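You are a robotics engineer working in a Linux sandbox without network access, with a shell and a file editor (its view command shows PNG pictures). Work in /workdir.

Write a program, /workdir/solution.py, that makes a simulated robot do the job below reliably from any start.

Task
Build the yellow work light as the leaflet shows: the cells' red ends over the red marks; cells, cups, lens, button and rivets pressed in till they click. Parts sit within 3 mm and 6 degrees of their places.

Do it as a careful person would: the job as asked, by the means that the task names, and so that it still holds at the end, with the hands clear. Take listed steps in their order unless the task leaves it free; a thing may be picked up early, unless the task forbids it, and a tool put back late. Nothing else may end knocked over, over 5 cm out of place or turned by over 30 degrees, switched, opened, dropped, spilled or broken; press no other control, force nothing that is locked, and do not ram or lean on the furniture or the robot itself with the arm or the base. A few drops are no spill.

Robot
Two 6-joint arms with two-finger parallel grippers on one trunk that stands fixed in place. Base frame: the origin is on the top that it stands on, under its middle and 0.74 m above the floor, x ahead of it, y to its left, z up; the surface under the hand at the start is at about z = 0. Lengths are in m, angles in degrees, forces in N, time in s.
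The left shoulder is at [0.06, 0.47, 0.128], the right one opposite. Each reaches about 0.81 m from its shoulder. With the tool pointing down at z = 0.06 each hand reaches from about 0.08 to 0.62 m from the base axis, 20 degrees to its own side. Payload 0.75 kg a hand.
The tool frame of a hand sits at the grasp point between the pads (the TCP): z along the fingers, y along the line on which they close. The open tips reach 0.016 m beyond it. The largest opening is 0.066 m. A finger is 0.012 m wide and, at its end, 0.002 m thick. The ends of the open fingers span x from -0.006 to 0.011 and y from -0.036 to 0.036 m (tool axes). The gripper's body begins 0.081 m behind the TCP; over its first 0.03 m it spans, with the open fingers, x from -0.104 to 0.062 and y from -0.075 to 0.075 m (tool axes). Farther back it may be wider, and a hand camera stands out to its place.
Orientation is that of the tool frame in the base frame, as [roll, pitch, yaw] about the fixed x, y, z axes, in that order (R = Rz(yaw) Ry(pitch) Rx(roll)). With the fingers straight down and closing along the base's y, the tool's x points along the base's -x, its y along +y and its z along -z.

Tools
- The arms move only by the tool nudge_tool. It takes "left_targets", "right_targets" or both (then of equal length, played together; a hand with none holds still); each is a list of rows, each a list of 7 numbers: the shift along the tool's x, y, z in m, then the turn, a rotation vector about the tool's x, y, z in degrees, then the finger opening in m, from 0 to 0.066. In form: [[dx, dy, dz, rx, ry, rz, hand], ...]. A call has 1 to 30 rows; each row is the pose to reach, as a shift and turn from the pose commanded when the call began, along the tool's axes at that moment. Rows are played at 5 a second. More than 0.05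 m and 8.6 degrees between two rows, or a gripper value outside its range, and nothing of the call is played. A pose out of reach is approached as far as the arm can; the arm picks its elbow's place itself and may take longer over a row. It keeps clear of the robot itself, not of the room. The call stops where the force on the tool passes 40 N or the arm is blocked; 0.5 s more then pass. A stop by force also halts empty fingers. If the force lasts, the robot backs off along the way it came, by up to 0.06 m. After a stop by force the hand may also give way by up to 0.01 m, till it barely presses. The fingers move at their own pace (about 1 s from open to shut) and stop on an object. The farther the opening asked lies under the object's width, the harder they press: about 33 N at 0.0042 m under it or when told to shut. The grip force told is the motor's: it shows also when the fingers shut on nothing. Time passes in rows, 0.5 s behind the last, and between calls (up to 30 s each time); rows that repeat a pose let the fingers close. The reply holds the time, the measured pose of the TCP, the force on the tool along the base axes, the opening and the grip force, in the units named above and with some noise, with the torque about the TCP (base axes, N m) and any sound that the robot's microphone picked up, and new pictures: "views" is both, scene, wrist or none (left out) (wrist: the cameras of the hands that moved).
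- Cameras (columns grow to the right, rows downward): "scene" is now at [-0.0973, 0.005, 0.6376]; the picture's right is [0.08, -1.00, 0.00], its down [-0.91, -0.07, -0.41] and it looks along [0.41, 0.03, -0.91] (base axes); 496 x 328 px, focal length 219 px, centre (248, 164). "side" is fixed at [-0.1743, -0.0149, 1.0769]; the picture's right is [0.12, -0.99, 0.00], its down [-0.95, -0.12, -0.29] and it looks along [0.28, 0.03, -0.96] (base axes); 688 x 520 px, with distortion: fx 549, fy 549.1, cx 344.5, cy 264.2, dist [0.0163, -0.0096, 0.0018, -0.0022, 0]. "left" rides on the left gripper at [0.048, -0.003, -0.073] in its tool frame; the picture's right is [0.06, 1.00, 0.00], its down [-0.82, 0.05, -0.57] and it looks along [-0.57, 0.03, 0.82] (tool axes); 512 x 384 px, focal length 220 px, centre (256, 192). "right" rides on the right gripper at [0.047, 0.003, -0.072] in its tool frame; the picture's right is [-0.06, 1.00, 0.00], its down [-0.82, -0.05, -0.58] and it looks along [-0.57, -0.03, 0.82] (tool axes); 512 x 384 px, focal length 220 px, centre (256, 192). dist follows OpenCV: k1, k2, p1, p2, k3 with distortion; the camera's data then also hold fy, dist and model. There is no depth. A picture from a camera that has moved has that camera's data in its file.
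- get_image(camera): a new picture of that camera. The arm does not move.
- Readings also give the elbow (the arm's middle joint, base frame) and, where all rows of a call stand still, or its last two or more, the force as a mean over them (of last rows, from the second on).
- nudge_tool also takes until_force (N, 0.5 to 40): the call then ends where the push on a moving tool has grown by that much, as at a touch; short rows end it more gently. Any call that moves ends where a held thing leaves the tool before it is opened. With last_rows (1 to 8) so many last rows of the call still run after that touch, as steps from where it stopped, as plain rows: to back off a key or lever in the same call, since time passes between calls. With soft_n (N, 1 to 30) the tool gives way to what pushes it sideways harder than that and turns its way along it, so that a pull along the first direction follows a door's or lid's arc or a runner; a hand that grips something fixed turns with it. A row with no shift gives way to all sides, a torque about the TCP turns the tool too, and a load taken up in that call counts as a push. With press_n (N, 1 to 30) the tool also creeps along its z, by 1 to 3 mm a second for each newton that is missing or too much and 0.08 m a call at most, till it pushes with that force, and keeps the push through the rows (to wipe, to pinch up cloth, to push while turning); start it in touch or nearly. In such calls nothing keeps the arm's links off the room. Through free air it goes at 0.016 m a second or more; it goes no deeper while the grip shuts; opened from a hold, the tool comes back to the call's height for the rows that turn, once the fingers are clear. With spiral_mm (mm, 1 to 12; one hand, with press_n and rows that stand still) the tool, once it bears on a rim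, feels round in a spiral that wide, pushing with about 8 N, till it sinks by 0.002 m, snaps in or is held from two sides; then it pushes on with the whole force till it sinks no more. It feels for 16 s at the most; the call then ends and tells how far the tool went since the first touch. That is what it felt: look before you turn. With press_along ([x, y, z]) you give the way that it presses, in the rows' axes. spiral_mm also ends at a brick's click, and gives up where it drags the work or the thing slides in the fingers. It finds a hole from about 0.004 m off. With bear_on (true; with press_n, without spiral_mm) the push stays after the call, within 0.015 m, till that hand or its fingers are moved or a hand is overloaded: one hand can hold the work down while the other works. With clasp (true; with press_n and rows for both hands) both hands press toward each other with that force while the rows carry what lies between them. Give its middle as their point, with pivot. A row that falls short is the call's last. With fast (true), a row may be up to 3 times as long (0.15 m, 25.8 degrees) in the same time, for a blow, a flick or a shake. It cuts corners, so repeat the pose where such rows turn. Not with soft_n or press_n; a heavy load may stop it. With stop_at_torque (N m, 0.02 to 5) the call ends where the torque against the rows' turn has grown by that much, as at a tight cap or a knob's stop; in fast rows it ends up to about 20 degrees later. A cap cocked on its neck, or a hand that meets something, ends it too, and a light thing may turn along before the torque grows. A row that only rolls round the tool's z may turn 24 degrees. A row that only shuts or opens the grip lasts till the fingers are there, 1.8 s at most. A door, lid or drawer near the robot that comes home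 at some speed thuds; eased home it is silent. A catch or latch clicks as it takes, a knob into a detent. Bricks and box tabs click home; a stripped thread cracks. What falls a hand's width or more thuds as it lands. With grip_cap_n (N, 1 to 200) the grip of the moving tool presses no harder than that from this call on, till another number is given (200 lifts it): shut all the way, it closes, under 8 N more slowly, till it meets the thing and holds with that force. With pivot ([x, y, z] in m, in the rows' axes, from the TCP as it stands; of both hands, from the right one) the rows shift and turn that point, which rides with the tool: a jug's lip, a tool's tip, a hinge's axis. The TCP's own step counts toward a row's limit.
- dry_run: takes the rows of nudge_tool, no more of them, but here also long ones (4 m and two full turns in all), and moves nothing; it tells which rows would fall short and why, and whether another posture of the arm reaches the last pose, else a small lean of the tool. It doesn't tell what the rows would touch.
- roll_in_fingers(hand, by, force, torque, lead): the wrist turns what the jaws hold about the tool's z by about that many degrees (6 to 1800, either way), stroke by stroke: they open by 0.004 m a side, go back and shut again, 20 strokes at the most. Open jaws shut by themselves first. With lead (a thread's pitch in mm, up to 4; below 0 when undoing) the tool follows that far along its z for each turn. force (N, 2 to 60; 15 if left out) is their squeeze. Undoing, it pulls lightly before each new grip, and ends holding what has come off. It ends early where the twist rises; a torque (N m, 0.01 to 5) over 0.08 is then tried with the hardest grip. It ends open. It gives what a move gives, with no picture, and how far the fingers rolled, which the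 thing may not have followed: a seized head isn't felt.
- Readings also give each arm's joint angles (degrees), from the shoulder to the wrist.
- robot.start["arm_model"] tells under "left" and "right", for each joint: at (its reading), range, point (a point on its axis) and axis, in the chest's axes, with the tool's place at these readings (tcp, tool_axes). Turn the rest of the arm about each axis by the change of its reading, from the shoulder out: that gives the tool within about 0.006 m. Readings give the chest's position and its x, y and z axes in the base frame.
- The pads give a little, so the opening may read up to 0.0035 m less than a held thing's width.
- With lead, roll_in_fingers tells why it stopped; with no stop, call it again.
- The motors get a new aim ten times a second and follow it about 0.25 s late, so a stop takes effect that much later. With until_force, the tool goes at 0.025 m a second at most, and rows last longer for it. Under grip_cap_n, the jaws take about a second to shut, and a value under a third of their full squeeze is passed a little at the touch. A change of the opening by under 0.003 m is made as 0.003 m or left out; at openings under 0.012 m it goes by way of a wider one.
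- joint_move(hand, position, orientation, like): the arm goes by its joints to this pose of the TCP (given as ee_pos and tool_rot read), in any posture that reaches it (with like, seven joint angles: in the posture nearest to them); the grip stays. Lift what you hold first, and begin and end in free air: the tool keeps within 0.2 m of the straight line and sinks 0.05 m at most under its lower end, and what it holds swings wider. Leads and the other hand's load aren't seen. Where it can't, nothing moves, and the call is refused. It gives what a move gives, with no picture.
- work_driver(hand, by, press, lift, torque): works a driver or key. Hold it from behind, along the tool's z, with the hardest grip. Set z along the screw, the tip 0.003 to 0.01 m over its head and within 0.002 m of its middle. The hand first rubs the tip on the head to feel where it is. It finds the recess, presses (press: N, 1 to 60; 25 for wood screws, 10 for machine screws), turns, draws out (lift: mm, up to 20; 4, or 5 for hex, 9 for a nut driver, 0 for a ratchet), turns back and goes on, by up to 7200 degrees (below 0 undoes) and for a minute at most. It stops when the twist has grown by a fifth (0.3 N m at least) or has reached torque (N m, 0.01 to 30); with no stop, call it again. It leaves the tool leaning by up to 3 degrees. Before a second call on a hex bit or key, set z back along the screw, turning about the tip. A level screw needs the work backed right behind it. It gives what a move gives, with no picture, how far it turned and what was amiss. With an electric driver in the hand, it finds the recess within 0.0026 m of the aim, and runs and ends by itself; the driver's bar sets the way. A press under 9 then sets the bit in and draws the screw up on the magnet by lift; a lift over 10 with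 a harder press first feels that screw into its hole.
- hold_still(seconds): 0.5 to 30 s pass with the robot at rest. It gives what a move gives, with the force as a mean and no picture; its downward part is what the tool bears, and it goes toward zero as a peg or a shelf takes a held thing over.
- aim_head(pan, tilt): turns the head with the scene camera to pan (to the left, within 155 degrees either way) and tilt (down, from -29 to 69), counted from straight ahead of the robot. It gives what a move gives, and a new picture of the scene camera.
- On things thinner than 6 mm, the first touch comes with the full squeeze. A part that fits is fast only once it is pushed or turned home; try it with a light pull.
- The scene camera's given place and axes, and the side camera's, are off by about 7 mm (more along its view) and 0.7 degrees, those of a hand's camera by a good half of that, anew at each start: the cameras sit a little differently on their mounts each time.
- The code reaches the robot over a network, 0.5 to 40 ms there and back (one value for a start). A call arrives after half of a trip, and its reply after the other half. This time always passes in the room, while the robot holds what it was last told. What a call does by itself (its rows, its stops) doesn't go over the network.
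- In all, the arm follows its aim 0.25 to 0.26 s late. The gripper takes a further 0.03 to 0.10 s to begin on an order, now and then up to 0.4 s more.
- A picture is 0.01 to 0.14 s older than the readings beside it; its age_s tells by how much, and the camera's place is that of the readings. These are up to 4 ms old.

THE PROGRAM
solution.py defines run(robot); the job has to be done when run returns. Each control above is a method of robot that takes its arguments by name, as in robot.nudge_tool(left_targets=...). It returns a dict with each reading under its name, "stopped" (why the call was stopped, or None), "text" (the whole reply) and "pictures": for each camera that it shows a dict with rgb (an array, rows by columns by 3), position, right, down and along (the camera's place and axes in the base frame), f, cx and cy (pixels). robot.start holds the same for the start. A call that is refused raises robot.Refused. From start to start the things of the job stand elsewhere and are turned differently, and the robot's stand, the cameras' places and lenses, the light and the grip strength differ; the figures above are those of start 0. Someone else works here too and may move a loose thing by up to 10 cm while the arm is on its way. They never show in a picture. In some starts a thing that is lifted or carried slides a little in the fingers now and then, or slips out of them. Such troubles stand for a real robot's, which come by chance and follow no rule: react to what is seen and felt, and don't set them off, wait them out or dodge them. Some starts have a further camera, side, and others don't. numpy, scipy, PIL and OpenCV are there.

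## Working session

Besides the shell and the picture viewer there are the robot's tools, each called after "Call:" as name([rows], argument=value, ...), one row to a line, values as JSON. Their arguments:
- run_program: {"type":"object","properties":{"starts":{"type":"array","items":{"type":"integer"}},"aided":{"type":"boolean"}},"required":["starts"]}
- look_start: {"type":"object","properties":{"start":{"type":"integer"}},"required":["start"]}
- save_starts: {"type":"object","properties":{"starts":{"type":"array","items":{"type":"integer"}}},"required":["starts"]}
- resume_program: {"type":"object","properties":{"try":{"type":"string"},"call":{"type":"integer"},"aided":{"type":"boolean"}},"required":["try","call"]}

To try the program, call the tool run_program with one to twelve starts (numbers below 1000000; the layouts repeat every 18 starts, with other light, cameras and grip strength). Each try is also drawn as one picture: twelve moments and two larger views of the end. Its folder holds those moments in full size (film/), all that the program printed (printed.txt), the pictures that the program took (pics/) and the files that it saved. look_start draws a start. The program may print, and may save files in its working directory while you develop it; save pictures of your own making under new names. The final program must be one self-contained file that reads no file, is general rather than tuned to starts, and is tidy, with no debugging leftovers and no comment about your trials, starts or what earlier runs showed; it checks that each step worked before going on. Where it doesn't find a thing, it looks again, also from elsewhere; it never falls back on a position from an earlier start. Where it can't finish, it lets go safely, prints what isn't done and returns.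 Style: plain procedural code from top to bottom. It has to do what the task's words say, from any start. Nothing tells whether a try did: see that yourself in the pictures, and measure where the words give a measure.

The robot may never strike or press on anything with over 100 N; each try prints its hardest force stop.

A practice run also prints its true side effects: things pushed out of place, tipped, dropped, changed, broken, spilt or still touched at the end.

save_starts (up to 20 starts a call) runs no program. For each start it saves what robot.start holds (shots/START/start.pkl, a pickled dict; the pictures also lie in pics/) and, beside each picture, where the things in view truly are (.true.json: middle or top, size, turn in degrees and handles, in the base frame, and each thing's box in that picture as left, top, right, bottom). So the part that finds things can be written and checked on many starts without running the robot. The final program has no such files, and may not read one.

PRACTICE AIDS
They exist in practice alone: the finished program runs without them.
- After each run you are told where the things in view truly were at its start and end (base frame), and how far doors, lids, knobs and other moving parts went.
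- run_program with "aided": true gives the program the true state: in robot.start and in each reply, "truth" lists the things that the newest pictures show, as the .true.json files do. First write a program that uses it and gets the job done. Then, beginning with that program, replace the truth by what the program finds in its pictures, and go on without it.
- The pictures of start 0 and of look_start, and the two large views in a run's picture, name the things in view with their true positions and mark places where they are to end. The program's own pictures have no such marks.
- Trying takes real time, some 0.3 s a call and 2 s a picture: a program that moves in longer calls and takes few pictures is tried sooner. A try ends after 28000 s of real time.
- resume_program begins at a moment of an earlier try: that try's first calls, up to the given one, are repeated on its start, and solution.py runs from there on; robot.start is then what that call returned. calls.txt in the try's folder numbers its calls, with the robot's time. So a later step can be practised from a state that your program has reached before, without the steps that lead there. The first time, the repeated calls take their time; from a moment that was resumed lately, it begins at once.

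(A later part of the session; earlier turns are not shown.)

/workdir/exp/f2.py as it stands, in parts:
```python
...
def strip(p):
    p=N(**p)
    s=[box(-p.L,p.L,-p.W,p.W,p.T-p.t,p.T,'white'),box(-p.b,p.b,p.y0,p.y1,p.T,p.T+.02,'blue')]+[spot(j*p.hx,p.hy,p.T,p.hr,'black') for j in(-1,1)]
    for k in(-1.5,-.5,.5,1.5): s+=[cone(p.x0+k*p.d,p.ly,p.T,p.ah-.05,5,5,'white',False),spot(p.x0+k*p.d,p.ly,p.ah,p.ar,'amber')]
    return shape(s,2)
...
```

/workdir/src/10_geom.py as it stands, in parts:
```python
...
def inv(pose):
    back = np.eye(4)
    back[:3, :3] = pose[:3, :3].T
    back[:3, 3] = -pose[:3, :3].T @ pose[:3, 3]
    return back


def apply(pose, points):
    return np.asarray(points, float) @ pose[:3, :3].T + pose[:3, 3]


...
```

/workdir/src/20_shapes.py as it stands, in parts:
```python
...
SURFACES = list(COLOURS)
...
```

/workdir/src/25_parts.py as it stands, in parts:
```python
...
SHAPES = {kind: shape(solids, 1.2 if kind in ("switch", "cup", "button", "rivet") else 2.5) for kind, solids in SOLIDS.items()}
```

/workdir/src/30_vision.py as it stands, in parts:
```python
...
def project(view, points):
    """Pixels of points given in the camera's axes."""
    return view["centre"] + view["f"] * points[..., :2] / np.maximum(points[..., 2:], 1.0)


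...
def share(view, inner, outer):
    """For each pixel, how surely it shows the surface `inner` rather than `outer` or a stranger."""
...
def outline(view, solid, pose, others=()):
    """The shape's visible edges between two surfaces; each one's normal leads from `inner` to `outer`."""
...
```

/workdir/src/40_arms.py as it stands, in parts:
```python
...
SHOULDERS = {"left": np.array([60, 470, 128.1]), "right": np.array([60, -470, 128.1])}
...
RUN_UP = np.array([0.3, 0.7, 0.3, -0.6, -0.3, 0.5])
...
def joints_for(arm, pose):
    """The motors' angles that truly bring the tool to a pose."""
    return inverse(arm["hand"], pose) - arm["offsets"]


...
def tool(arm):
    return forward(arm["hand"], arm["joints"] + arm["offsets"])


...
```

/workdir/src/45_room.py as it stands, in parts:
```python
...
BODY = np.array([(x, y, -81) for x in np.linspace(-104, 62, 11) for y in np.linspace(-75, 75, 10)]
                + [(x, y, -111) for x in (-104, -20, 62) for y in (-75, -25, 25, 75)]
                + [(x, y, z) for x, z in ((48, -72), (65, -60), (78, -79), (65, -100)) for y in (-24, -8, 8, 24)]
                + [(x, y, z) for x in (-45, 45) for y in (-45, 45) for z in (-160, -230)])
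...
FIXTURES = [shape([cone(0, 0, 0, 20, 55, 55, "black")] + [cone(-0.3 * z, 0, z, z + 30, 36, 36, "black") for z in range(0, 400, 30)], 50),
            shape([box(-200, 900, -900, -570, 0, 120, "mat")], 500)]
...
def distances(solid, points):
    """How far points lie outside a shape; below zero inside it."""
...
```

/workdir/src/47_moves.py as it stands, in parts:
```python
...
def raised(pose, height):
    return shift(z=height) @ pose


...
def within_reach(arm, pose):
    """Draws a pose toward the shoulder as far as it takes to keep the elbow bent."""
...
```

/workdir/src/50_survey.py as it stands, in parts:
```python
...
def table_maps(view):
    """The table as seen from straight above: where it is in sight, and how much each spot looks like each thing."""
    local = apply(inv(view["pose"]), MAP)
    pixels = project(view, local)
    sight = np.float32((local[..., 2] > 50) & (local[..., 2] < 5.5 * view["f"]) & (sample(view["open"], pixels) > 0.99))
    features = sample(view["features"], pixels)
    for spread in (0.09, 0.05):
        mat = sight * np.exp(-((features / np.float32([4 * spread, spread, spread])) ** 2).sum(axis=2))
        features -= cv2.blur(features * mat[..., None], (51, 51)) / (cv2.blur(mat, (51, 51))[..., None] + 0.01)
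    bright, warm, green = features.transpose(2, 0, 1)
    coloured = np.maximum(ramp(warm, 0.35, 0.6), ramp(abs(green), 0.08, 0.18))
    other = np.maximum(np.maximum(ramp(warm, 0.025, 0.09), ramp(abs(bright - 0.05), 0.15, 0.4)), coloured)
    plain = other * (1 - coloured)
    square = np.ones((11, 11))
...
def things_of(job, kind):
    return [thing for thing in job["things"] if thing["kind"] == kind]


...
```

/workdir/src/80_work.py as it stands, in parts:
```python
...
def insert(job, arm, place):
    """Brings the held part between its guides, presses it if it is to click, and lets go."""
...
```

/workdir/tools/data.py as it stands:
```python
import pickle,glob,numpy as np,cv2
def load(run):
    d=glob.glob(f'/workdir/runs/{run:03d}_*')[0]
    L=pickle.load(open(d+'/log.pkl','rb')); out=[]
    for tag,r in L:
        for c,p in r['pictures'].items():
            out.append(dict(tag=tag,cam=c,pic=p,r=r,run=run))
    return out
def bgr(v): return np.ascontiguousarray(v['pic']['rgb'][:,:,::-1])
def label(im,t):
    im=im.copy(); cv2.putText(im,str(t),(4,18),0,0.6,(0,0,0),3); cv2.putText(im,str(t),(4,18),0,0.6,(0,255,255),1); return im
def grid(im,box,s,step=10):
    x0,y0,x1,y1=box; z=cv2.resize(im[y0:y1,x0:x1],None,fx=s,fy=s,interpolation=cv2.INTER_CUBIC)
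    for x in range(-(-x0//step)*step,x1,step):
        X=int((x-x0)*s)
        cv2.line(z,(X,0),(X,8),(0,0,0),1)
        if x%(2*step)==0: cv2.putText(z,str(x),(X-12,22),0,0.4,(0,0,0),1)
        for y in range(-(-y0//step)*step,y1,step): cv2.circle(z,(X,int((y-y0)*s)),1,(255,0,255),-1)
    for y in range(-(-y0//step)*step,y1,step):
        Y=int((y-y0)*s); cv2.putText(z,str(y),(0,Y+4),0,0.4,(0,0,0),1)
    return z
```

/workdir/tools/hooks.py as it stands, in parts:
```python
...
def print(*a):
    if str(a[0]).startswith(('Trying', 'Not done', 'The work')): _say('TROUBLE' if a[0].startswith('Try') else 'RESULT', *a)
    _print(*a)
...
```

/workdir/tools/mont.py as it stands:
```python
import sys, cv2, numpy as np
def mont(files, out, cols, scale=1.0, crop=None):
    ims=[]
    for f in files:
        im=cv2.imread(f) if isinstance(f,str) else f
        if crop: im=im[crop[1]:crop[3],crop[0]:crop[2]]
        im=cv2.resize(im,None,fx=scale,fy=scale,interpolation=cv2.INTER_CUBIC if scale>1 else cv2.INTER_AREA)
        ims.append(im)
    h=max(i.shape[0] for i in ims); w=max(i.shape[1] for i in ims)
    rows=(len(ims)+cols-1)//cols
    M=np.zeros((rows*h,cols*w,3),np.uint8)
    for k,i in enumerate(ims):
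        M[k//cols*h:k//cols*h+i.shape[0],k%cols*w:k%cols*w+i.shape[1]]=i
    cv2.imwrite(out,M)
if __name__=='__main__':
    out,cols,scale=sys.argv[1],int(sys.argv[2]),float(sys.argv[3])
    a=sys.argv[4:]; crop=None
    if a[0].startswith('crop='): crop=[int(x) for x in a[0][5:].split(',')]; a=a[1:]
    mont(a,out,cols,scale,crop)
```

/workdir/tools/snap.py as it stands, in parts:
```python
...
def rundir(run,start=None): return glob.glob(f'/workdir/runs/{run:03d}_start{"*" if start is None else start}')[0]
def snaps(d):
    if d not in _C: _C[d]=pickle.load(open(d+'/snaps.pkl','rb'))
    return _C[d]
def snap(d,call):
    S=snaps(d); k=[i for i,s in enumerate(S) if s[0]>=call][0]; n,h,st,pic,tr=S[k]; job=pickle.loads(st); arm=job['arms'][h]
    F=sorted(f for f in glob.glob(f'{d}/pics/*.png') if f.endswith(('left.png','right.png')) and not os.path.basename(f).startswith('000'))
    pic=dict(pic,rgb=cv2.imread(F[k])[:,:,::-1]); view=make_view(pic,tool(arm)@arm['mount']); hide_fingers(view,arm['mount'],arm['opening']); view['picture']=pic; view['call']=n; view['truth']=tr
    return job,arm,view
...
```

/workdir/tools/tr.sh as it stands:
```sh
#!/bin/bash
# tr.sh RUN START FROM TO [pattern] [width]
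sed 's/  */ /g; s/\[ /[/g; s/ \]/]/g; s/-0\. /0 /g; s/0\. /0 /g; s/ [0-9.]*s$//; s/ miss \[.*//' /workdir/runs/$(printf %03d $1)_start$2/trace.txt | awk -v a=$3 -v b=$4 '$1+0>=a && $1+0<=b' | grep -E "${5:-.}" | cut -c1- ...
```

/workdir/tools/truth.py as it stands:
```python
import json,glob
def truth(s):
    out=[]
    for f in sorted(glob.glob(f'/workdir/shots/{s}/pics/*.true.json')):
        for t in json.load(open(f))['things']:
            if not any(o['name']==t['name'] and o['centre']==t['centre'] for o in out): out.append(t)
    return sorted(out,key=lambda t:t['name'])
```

View /workdir/v/a.png

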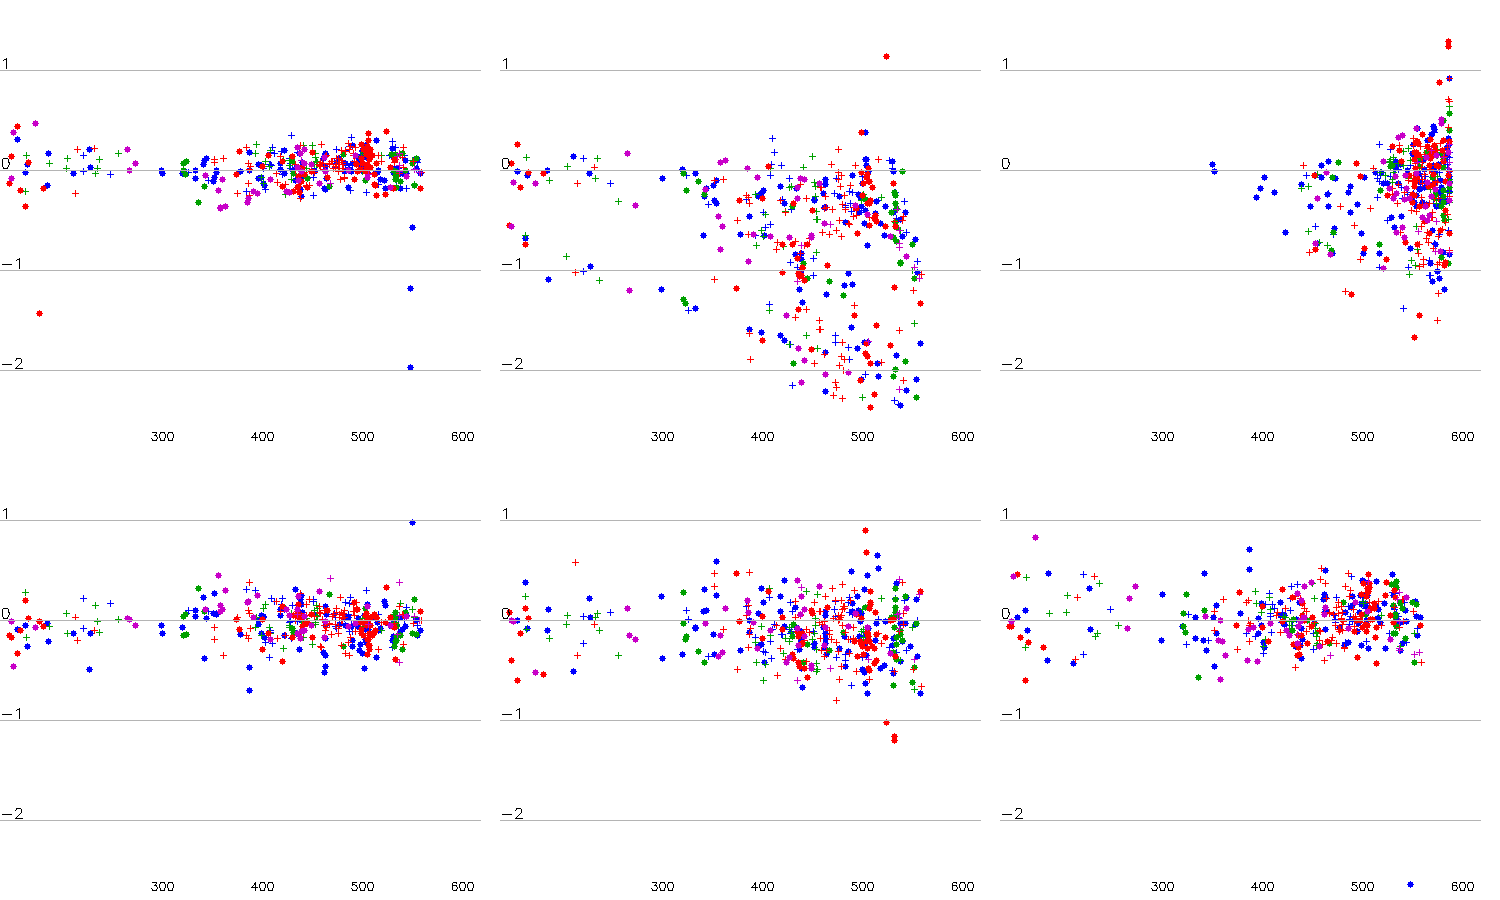

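```bash
cd /workdir && tools/tr.sh 16 23 757 830 . 230 | cut -c1-230 | head -40; grep -rn "dry_run" exp/*.py | head -5; grep -h -i -m3 "short\|keeps clear\|itself" runs/*/printed.txt | head; python3 - <<'E'
import sys; sys.path.insert(0,'/workdir/tools')
from snap import *
for s in snaps(rundir(16,23))[-22:]:
    job=pickle.loads(s[2]); arm=job['arms'][s[1]]; T=tool(arm); w=apply(T,(0,0,-199.8))
    fore=np.linspace(arm['elbow'],w,12)
    print(s[0],s[1],T[:3,3].round(),w.round(),arm['elbow'].round(),'body',round(distances(FIXTURES[0],apply(T,BODY)).min()),'fore',round(distances(FIXTURES[0],fore).min()),(arm['aim']-arm['joints']).round(1))
E
```

```text
757 1343 DONE rivet by hand [1. -0.5 2.6] back [0.225, -0.024, 0.022] -150.0 | lens[-17. 0.6 51.] y0 t0; button[74.4 0.9 49.] y-171 t0; rivet[-96. 19.7 46.] y-163 t0; rivet[95.7 -18.3 46.] y-149 t0; rivet[-96.1 -18.4 46.] y-150 t0
757 1343 STEP 14 rivet
759 1347 fit rivet r28 s0.81 n30 step [0 0 -0.1 1.5 0 -0.] at [422.4 151. 0 -77.1]
759 1347 inspect rivet True
759 1347 plan rivet cost 11.6 left open 23.2 tool [420.5 159.7 16.4 180 -30 -77.1] -> [144.8 -88.1 64.3 178.8 59.5 178.8]
763 1358 fit rivet r9 s0.85 n38 step [-0.1 -0.4 -0.1 0.3 0 -0.] at [422. 150.8 -0.1 -76.8]
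764 1361 align 1 from [-2.5 2.9 -9.5 0.8 0.9 -0.2] to [-0.5 0 0.6 -0.1 -0.2 -0.2] trim [15 -30 -10 -27 -4 7]
768 1366 sink -0.8,0.5,12.2/3 -1.4,0.6,5.9/3 -0.2,-0.1,1.2/4 -0.6,1.1,-0.8/3
769 1367 grip 10.9 33.2
771 1369 hold True step [0.1 0.2 -0.4 0 -0.2 -0.1] open 10.9
774 1375 fit back r10 s0.73 n173 step [0.3 0.1 0.2 0.8 0.2 0.2] at [228.2 -23.5 -0.6 -150.]
776 1377 reset left [1 -38 0 20 -23 -20]
779 1380 hold False step [0 0 0 0 0 -0.] open 10.9
779 1380 track [-0.1 0.1 -0.1 -0.1 -0.1 -0.1]
783 1383 align 4 from [25.7 13.4 34.1 3.9 4.1 2.] to [25.7 13.6 33.8 4. 4.1 2.] trim [-1189 1231 721 1304 -948 -3009]
784 1384 sink 27.1,12.5,48.4/1
784 1384 CRASH ^^^^^
784 1384 END cpu 40
exp/e2.py:5:    print(robot.dry_run(right_targets=[[0,0,0,0,0,0,0.066],[0,0.5,0,0,0,0,0.066]]))
exp/e6.py:12:        s=step_between(T0,T); r=robot.dry_run(right_targets=[[*map(float,s[:3]/1000),*map(float,s[3:]),0.066]]); print({k:v for k,v in r.items() if k!='pictures'})
{'stopped': None, 'text': 'right hand would fall short: row 2 (row 2: the arm is stretched; short by 0.259 m and 0.0 degrees; no clear posture reaches the last pose from here)', 'right hand would fall short': 'row 2 (row 2: the arm is stretched; short by 0.259 m and 0.0 degrees; no clear posture reaches the last pose from here)', 'pictures': {}}
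{'stopped': None, 'text': "right hand would fall short: row 1 (row 1: the arm would meet the robot's body; short by 0.063 m and 20.0 degrees; no clear posture reaches the last pose from here; it does with the tool turned by [0.0, 15.0, 0.0] degrees about the base axes)", 'right hand would fall short': "row 1 (row 1: the arm would meet the robot's body; short by 0.063 m and 20.0 degrees; no clear posture reaches the last pose from here; it does with the tool turned by [0.0, 15.0, 0.0] degrees about the base axes)"}
{'stopped': None, 'text': "right hand would fall short: row 1 (row 1: the arm would meet the robot's body; short by 0.063 m and 20.0 degrees; no clear posture reaches the last pose from here; it does with the tool turned by [-11.0, 11.0, 0.0] degrees about the base axes)", 'right hand would fall short': "row 1 (row 1: the arm would meet the robot's body; short by 0.063 m and 20.0 degrees; no clear posture reaches the last pose from here; it does with the tool turned by [-11.0, 11.0, 0.0] degrees about the base axes)"}
650 left [302.  42.  84.] [306.  36. 284.] [162. 290. 354.] body 210 fore 312 [-0.2 -1.  -0.   0.  -0.3 -0.2]
664 left [89. 67. 85.] [ 90.  62. 285.] [ 70. 337. 404.] body 21 fore 137 [-0.1 -0.3 -0.5 -0.   0.1  0. ]
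668 left [91. 87. 30.] [139. -33. 183.] [ 97. 233. 317.] body 24 fore 143 [ 0.1 -0.4 -0.1 -0.3 -0.2  0.1]
675 left [90. 85. 34.] [138. -35. 187.] [ 96. 232. 317.] body 23 fore 143 [-0.  -2.1 -0.5 -0.1  0.1 -0.3]
680 left [338.  30.  95.] [450. 135. 224.] [236. 319. 327.] body 318 fore 411 [ 0.  -0.5  0.3 -0.5 -0.5  0.2]
683 left [328.  18.  67.] [437. 126. 195.] [236. 310. 321.] body 289 fore 402 [ 0.1 -0.3  0.1 -0.2 -0.   0.2]
693 left [327.  20.  97.] [436. 129. 224.] [229. 317. 332.] body 304 fore 404 [-0.  -1.8 -0.8 -0.1  0.2 -0.1]
695 left [322.   9.  88.] [324.   6. 288.] [177. 265. 322.] body 230 fore 311 [-0.1 -0.7  0.2  0.2 -0.5  0.2]
708 left [433. 186.  79.] [439. 182. 279.] [211. 355. 368.] body 345 fore 429 [-0.1 -1.2  0.1  0.1 -0.3  0.1]
711 left [427. 207.  29.] [370. 172. 217.] [187. 347. 378.] body 294 fore 396 [ 0.1 -0.2 -0.3  0.1  0.2  0. ]
718 left [427. 207.  33.] [371. 172. 221.] [186. 349. 379.] body 296 fore 397 [ 0.  -1.7 -0.6  0.   0.1  0.2]
720 left [133. -56.  98.] [181. 125. 168.] [113. 318. 388.] body 69 fore 212 [-0.  -0.3 -0.2  0.1  0.2 -0.1]
723 left [138. -44.  70.] [184. 138. 140.] [121. 307. 380.] body 61 fore 212 [ 0.1 -0.3  0.1 -0.4  0.3  0.5]
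732 left [135. -58.  99.] [179. 123. 171.] [112. 319. 389.] body 69 fore 211 [-0.  -0.1 -0.1  0.1  0.6  0.1]
735 left [138. -44.  71.] [186. 137. 141.] [121. 307. 380.] body 63 fore 213 [ 0.1 -0.2 -0.   0.   0.1 -0.3]
744 left [137. -44. 109.] [186. 139. 173.] [114. 329. 394.] body 81 fore 225 [ 0.1 -0.7 -0.3  0.2  0.1 -0.2]
749 left [136. -56.  87.] [136. -60. 287.] [ 93. 235. 321.] body 64 fore 162 [-0.2 -0.4 -0.3  0.1 -0.  -0.3]
759 left [420. 130.  76.] [425. 124. 275.] [213. 325. 349.] body 323 fore 402 [ 0.1 -1.1 -0.6 -0.2  0.1  0.1]
763 left [418. 162.  25.] [398. 257. 200.] [199. 383. 386.] body 335 fore 445 [ 0.2 -0.5 -0.1 -0.5 -0.   0.5]
771 left [418. 162.  33.] [398. 258. 207.] [195. 385. 389.] body 338 fore 445 [-0.  -1.6 -0.4 -0.7 -0.1  0.7]
774 left [174. -81. 115.] [  9. -88. 227.] [ 36. 206. 281.] body 9 fore 44 [-2.   2.2 -0.3  3.3 -0.3 -2.6]
779 left [173. -77. 115.] [  9. -90. 227.] [ 36. 205. 278.] body 11 fore 44 [-3.5  4.   2.5  3.9 -3.  -9.3]
```

```bash
cd /workdir && tools/tr.sh 16 35 75 100 "fit|TROUBLE|plan" 170; cat tools/mock.py; for s in 23 18 35 32; do tools/tr.sh 16 $s 0 900 "hold" 100 | awk '{print}' | sed 's/.*hold//' | python3 -c "
import sys,re
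L=[l for l in sys.stdin]; big=[l.strip() for l in L if max(abs(float(x)) for x in re.findall(r'-?\d+\.?\d*',l.split('[')[1].split(']')[0]))>1.4]
print(len(L),sum('False' in l for l in L),big)"; done
```

```text
 75 153 solve left 7 misfit 0.99 off [0.9 0 -0.4 -0.1 0.4 4.4] mount [-0.2 -0.7 0.1 -0.2 0.1 0.1] back [220.6 -20.3 -148.5]
 78 162 fit cell r28 s0.85 n70 step [-0.2 7. -10.2 -4.6 0 0.] at [74.2 325.3 0.2 40.6]
 78 162 plan cell cost 6.4 left open 29 tool [73.4 324.6 19.8 180 -20 40.6] -> [271.8 11.1 23.5 -180 -20 -148.5]
 81 168 fit cell r9 s0.01 n1 step [0.2 3.9 4.1 1.6 0 -0.] at [74.8 330.9 0 39.]
 81 168 TROUBLE Trying again: the cell has moved
 87 176 fit cell r28 s0.06 n5 step [0.2 19.6 27.6 -6.7 0 0.] at [82.5 358.2 0 47.3]
 89 178 fit cell r28 s0.08 n6 step [0.2 21.8 24.2 -2.2 0 0.] at [78.4 357.5 0 42.7]
 91 181 fit cell r110 s0.87 n63 step [0.3 39.1 -74.4 0.1 0 0.] at [-7.7 306.6 -0.1 40.4]
 93 185 fit cell r28 s0.86 n71 step [0 0.6 0.7 0.1 0 -0.] at [-7.5 307.5 -0.1 40.3]
 93 185 plan cell cost 1.8 left open 29 tool [-10.2 305.3 19.9 -180 0 40.3] -> [273.9 12.3 24. -180 0 -148.5]
 96 192 fit cell r9 s0.78 n71 step [0.1 -0.4 0.7 0 -0.1 0.] at [-6.8 307.7 -0.1 40.4]
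"""Planner check with a perfect robot and perfect sight."""
import sys,glob,pickle,os,time
sys.path.insert(0,'/workdir/tools')
from truth import truth
src=''.join(open(f).read() for f in sorted(glob.glob('/workdir/src/[0-9]*.py'))); exec(src)
np.set_printoptions(precision=0,suppress=True,linewidth=200)
NAMES={'back':'light back','front':'light front'}
class Mock:
    class Refused(Exception): pass
    def __init__(s,d):
        s.L=pickle.load(open(d+'/log.pkl','rb')); s.start=s.L[0][1]; s.cmd={h:read_pose(s.start,h) for h in SHOULDERS}; s.open={h:.066 for h in SHOULDERS}; s.t=0
    def reply(s):
        r={'stopped':None,'text':'click','heard':'snap' if sys._getframe(3).f_back.f_code.co_name=='press' else None,'time':s.t}
        for h in SHOULDERS:
            q=inverse(h,s.cmd[h])-LAG; T=forward(h,q); r[h+'_ee_pos']=T[:3,3]/1000; r[h+'_tool_rot']=Rotation.from_matrix(T[:3,:3]).as_euler('xyz',degrees=True)
            r[h+'_joint angles']=[0]*7; r[h+'_opening']=GRIPS[s.kind]['width']/1000 if s.open[h]==0 else s.open[h]; r[h+'_force']=[0,0,0]; r[h+'_grasp_force']=0
            r[h+'_elbow']=(shift(*SHOULDERS[h])@turn(z=q[0])@turn(y=q[1])@shift(ELBOW_OFFSET,0,UPPER_ARM))[:3,3]/1000
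        return r
    def nudge_tool(s,**k):
        for h in SHOULDERS:
            rows=k.get(h+'_targets')
            if rows:
                P=[s.cmd[h]]+[stepped(s.cmd[h],np.array(r[:6])*[1000,1000,1000,1,1,1]) for r in rows]
                for a,b in zip(P,P[1:]):
                    e=step_between(a,b); assert np.linalg.norm(e[:3])<50 and np.linalg.norm(e[3:])<8.6,('row too long',e)
                s.cmd[h]=P[-1]; s.open[h]=rows[-1][6]; s.t+=len(rows)/5+.5
        return s.reply()
    def joint_move(s,hand,position,orientation,like): s.cmd[hand]=read_pose({hand+'_ee_pos':position,hand+'_tool_rot':orientation},hand); return s.reply()
    def dry_run(s,**k): return {'text':'every row is in reach'}
    def aim_head(s,pan,tilt): return dict(s.reply(),pictures=s.L[{0:1,20:2,-20:3}.get(pan,1)][1]['pictures'])
def main(d):
    global look,locate,find_hold,track_light,calibrate,locate_around,pick,plan,choose_site,new_job
    R=Mock(d); n=int(d.split('start')[1]); tr=truth(n%18); out=[]
    def settle(job,thing):
        if thing.get('true') or thing['kind']=='stand': thing['sure']=True; return True
        c=[t for t in tr if NAMES.get(thing['kind'],thing['kind']) in t['name'] and not t.get('used')]
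        if not c: return False
        t=min(c,key=lambda t:np.linalg.norm(np.array(t['centre'][:2])*1000-footing(thing)[:2,3]))
        if np.linalg.norm(np.array(t['centre'][:2])*1000-footing(thing)[:2,3])>35: return False
        t['used']=True; P=flat(t['centre'][0]*1000,t['centre'][1]*1000,t['yaw']+(90 if thing['kind']=='rivet' else 0))
        thing.update(pose=resting(job,thing['kind'],P@lying(thing['kind']))[0],sure=True,true=True); return True
    look=lambda job,arm:{'pose':tool(arm)@arm['mount']}
    locate=lambda job,view,thing,radius:settle(job,thing)
    find_hold=lambda *a:True; track_light=lambda *a:True
    def locate_around(job,view,point):
        for t in job['things']:
            if np.linalg.norm(t['pose'][:2,3]-point[:2])<70+reach_of(t): settle(job,t)
    def calibrate(job,arm):
        take_turn(job,arm); look_at(job,arm,job['back'],215,30); settle(job,job['back'])
        V=viewpoints(job,arm,raised(job['back']['pose'],15)[:3,3],175,((0, 0), (22, 0), (-12, 0), (8, -20), (8, 20)),18); out.append(f'views{len(V)}')
        for g,_,_ in spread_out(V,6): travel(job,arm,g,15,.6)
        arm['known']=True; return True
    def pick(job,thing,choice,f=O['pick']):
        R.kind=thing['kind']; out.append(f"{thing['kind'][:3]}{choice['arm']['hand'][0].upper()}{choice['cost']:.0f}"); f(job,thing,choice)
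    globals()['print']=lambda *a,**k: out.append('['+' '.join(map(str,a))+']')
    def new_job(robot,f=O['new_job']): R.job=f(robot); return R.job
    t0=time.process_time()
    try: run(R)
    except Exception as e:
        import traceback; out.append(traceback.format_exc()[-400:])
    b=R.job['back']['pose']; __builtins__.print(n%18,f'sim{R.t:.0f} cpu{time.process_time()-t0:.0f}',np.r_[b[:2,3],heading(b[:,0])],' '.join(out),flush=True)
O=dict(pick=pick,recover=recover,new_job=new_job)
if __name__=='__main__':
    for n in sys.argv[1:]: main(glob.glob(f'/workdir/runs/01[01]_start{int(n)+18}')[0])
48 7 ['True step [-0.3 0.1 1.1 0 1.8 -0.2] open 16.9', 'True step [-1.6 0.2 1.8 0 0.2 -0.] open 16.9', 'True step [-1.3 0.1 1.9 0.1 1.1 0.1] open 47.3', 'True step [1.6 0 -1.3 0 -1.3 0.] open 29.0', 'True step [-2.1 0 -1.2 0 1.9 0.2] open 35.0', 'True step [-2. 0 -0.5 0 1.6 0.2] open 35.0', 'True step [3.3 0.2 -1.6 0.1 0.1 -0.2] open 35.0', 'True step [1.4 0 4.5 0.1 0.1 0.] open 35.0']
15 1 []
42 3 ['True step [0.6 0.1 0.4 0 2.1 -0.2] open 17.0', 'True step [1.2 -0.1 -1.8 -0.1 0.6 0.5] open 34.9', 'True step [1.5 -0.1 -2. -0.1 0.5 0.5] open 35.0', 'True step [-0.6 0 -1.8 0 1.7 0.5] open 35.0', 'True step [-4.7 0 -0.2 0 -0.6 0.] open 35.0', 'True step [2.1 0 0 0 -0.5 0.] open 35.0', 'True step [1.5 0 0.1 0 -0.5 0.] open 35.0']
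7 0 ['True step [-0.6 -0.1 2.5 0 1.7 0.] open 16.8', 'True step [-1.8 -0.2 1.1 0 3. 0.2] open 16.8']
```

```bash
cd /workdir && python3 - <<'E'
import sys; sys.path.insert(0,'/workdir/tools')
from snap import *
import re
D=[];U=[]
for st in (23,18,35,32):
    d=rundir(16,st); tr=open(d+'/trace.txt').read().split('\n')
    calls={int(l.split()[0]) for l in tr if re.search(r'fit \w+ r9 ',l)}|({int(l.split()[0]) for l in tr if ' track ' in l}&{int(l.split()[0]) for l in tr if ' hold ' in l})
    grips={int(l.split()[0])+2 for l in tr if ' grip ' in l}
    for s in snaps(d):
        job=pickle.loads(s[2]); arm=job['arms'][s[1]]; q=arm['joints']; e=arm['aim']-q; T=tool(arm)
        r=np.hypot(*(apply(T,(0,0,-199.8))-SHOULDERS[arm['hand']])[:2])
        des=joints_for(arm,T)-joints_for(arm,within_reach(arm,raised(T,7)))
        if s[0] in calls and abs(e).max()<2: D.append(np.r_[e,np.sign(des+RUN_UP/5),r,st,des])
        if s[0] in grips: U.append(np.r_[e,-des,r,st])
D=np.array(D);U=np.array(U); print(len(D),len(U))
for j in range(6):
    A=np.c_[np.ones(len(D)),(D[:,12]-500)/100,D[:,6+j]] if D[:,6+j].std()>0.1 else np.c_[np.ones(len(D)),(D[:,12]-500)/100]
    x=np.linalg.lstsq(A,D[:,j],rcond=None)[0]; res=D[:,j]-A@x
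    print(j,x,'side mean',D[:,6+j].mean().round(2),'rms',res.std().round(2),[res[D[:,13]==s].mean().round(2) for s in (23,18,35,32)])
print('up')
for j in range(6):
    sg=np.clip(U[:,6+j]/.2,-1,1); A=np.c_[np.ones(len(U)),(U[:,12]-500)/100,sg] if sg.std()>0.1 else np.c_[np.ones(len(U)),(U[:,12]-500)/100]
    x=np.linalg.lstsq(A,U[:,j],rcond=None)[0]; res=U[:,j]-A@x; print(j,x,sg.mean().round(2),res.std().round(2))
E
```

```text
111 46
0 [0.14 0.01] side mean 1.0 rms 0.1 [np.float64(0.0), np.float64(-0.07), np.float64(0.02), np.float64(0.07)]
1 [-0.17 -0.06] side mean 1.0 rms 0.24 [np.float64(0.03), np.float64(-0.08), np.float64(0.01), np.float64(-0.03)]
2 [-0.07  0.01] side mean 1.0 rms 0.22 [np.float64(0.01), np.float64(-0.01), np.float64(0.01), np.float64(-0.14)]
3 [-0.02 -0.    0.12] side mean -0.98 rms 0.15 [np.float64(0.01), np.float64(0.01), np.float64(-0.02), np.float64(0.0)]
4 [ 0.   -0.04  0.14] side mean -0.96 rms 0.2 [np.float64(-0.01), np.float64(0.03), np.float64(-0.02), np.float64(0.11)]
5 [0.09 0.05 0.07] side mean 0.96 rms 0.2 [np.float64(-0.04), np.float64(0.03), np.float64(0.02), np.float64(0.01)]
up
0 [0.01 0.02] 0.0 0.08
1 [-2.06 -0.41] -1.0 0.17
2 [-0.81 -0.04] -1.0 0.23
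3 [-0.01 -0.01 -0.28] 0.02 0.12
4 [0.16 0.02] 1.0 0.22
5 [ 0.01  0.   -0.02] -0.03 0.21
```

```bash
cd /workdir && python3 - <<'E'
import sys; sys.path.insert(0,'/workdir/tools')
from snap import *
d=rundir(16,23); ims=[]
for st,c,box_ in ((35,387,(130,20,390,150)),(35,390,(150,170,410,300)),(23,418,(110,20,370,150)),(23,538,(130,150,390,280)),(23,553,(130,0,390,130)),(23,650,(0,0,260,130))):
    job,arm,view=snap(rundir(16,st),c)
    T=view['truth']['things'] if isinstance(view['truth'],dict) else view['truth']
    print([(t['centre'],t['size']) for t in T if 'lens' in t['name']])
    im=cv2.resize(np.ascontiguousarray(view['picture']['rgb'][box_[1]:box_[3],box_[0]:box_[2],::-1]),None,fx=3,fy=3,interpolation=cv2.INTER_CUBIC)
    ims.append(label(np.clip((im.astype(float)-110)*1.9+60,0,255).astype(np.uint8) if c<430 else im,str(view['call'])))
mont(ims,'/workdir/v/a.png',2)
E
```

```text
[([0.423, 0.105, 0.006], [0.142, 0.036, 0.011])]
[([0.423, 0.105, 0.006], [0.142, 0.036, 0.011])]
[([0.4, 0.021, 0.006], [0.142, 0.036, 0.011])]
[([0.241, -0.015, 0.051], [0.142, 0.036, 0.011])]
[([0.241, -0.015, 0.051], [0.142, 0.036, 0.011])]
[([0.241, -0.016, 0.051], [0.142, 0.036, 0.011])]
```

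View /workdir/v/a.png

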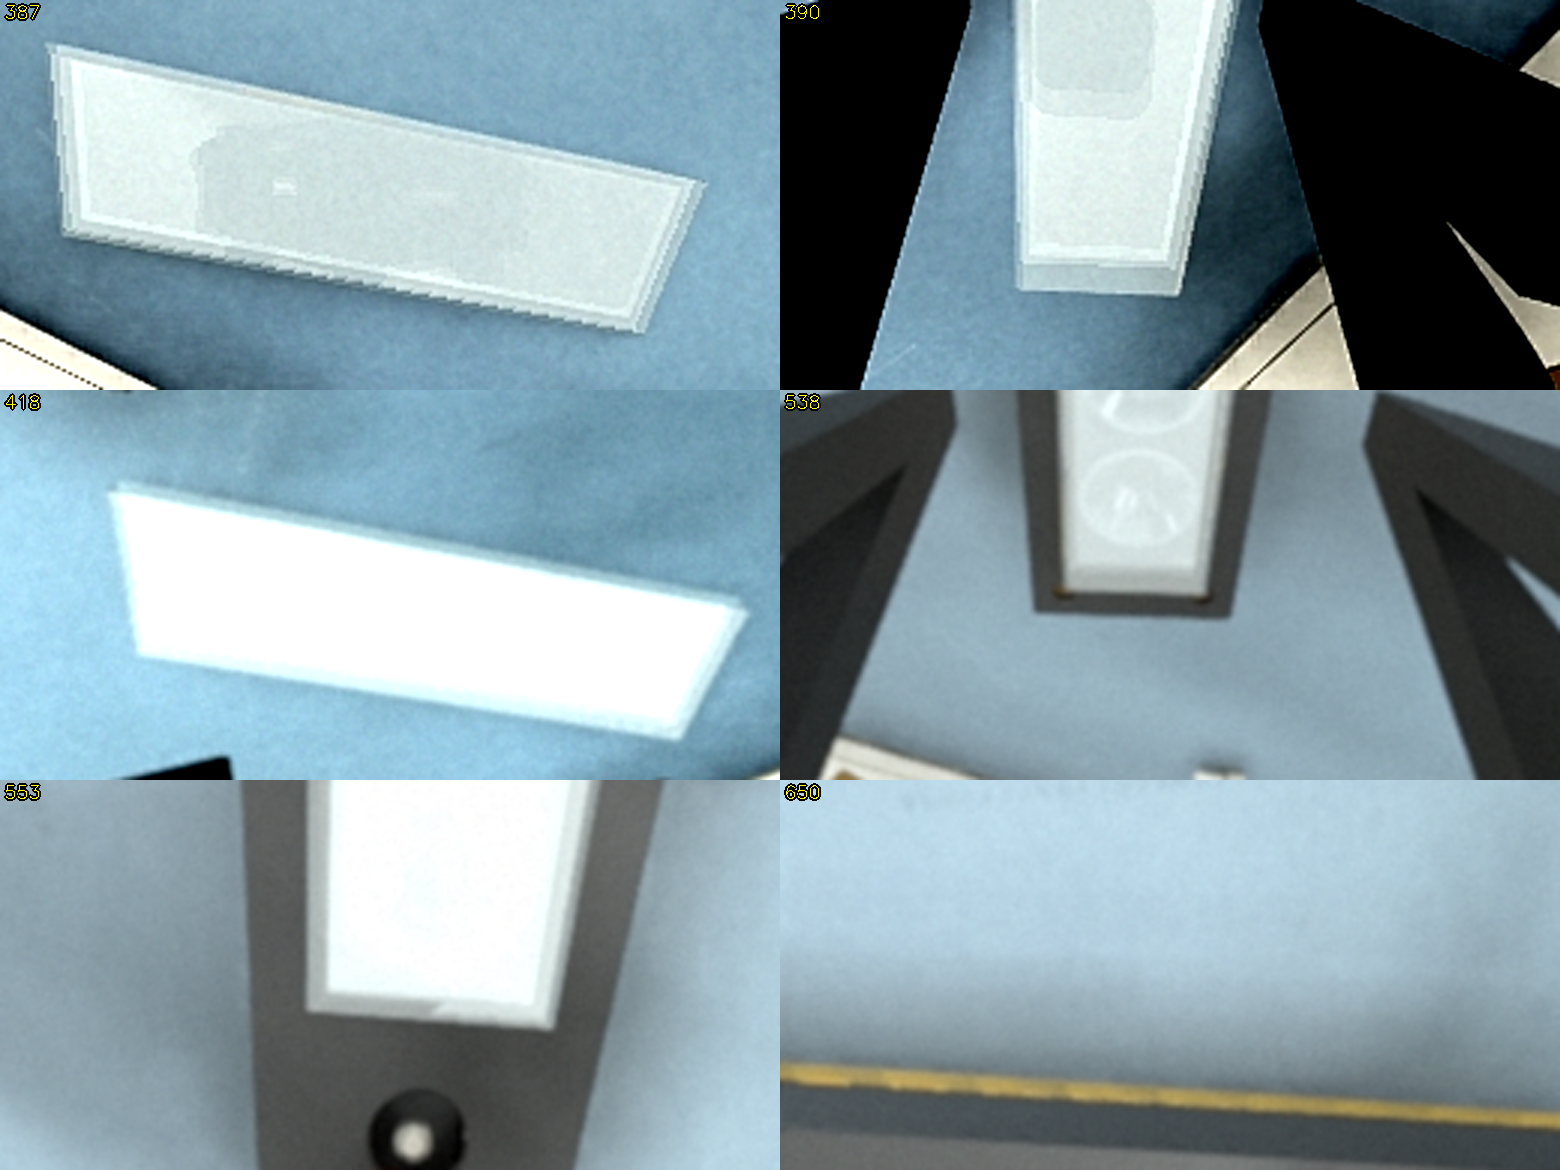

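```bash
cd /workdir && python3 - <<'E'
import sys; sys.path.insert(0,'/workdir/tools')
from snap import *
L=SURFACES.index('lens')
for st,c,row,c0,c1 in ((35,390,200,222,236),(35,390,200,284,300),(23,421,60,190,210),(23,442,60,190,214),(23,553,40,228,244)):
    job,arm,view=snap(rundir(16,st),c)
    if st==23 and c<500:
        t=things_of(job,'lens')[0]; ln=outline(view,SHAPES['lens'],t['pose']); px=project(view,apply(inv(view['pose'])@t['pose'],ln['edges'][:,:3])); k=np.argmin(abs(px[:,1]-row)+px[:,0]*.2); row=int(px[k,1]); c0=int(px[k,0])-8; c1=c0+20
    print(st,view['call']); f=view['features'][row,c0:c1]
    print(' b',(f[:,0]*100).astype(int)); print(' w',(f[:,1]*100).astype(int)); print(' s',(share(view,L,0)[row,c0:c1]*100).astype(int))
E
```

```text
35 390
 b [ 6  6  6  5  5  8 16 23 29 29 27 26 29 30]
 w [ 0  0  0  0  1  3  7 10 12 13 14 14 14 15]
 s [10  9  9 10 13 34 78 92 94 95 96 96 96 96]
35 390
 b [ 29  29  31  33  32  27  23  23  24  23  16   4  -3 -13 -16 -15]
 w [15 15 15 15 15 14 14 14 14 13 12  9  6  3  1  1]
 s [96 96 96 95 95 96 96 96 96 95 93 72 27  3  1  1]
23 421
 b [-2 -2 -3 -3 -3 -2  1  8 13 18 23 26 27 27 28 29 32 33 32 32]
 w [ 0  0  0  0  0  1  3  5  6  8  9 10 11 11 11 11 12 12 12 12]
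 s [ 5  5  5  5  5  7 18 43 66 82 90 92 93 93 93 93 93 93 94 94]
23 442
 b [-2 -2 -3 -2 -3 -3 -1  3 10 17 22 25 27 28 28 28 30 31 32 32]
 w [ 0  0  0  0  0  0  1  3  5  7  9 10 10 10 10 11 11 12 12 12]
 s [ 5  4  5  5  5  5  7 19 51 79 88 91 92 92 92 93 93 94 94 94]
23 553
 b [-77 -77 -74 -61 -38 -19 -12 -10  -8  -5   0   9  16  20  21  21]
 w [19 18 17 16 16 15 15 15 16 16 16 16 16 16 17 18]
 s [ 0  0  0  1  7 34 56 64 71 78 87 94 96 96 96 96]
```

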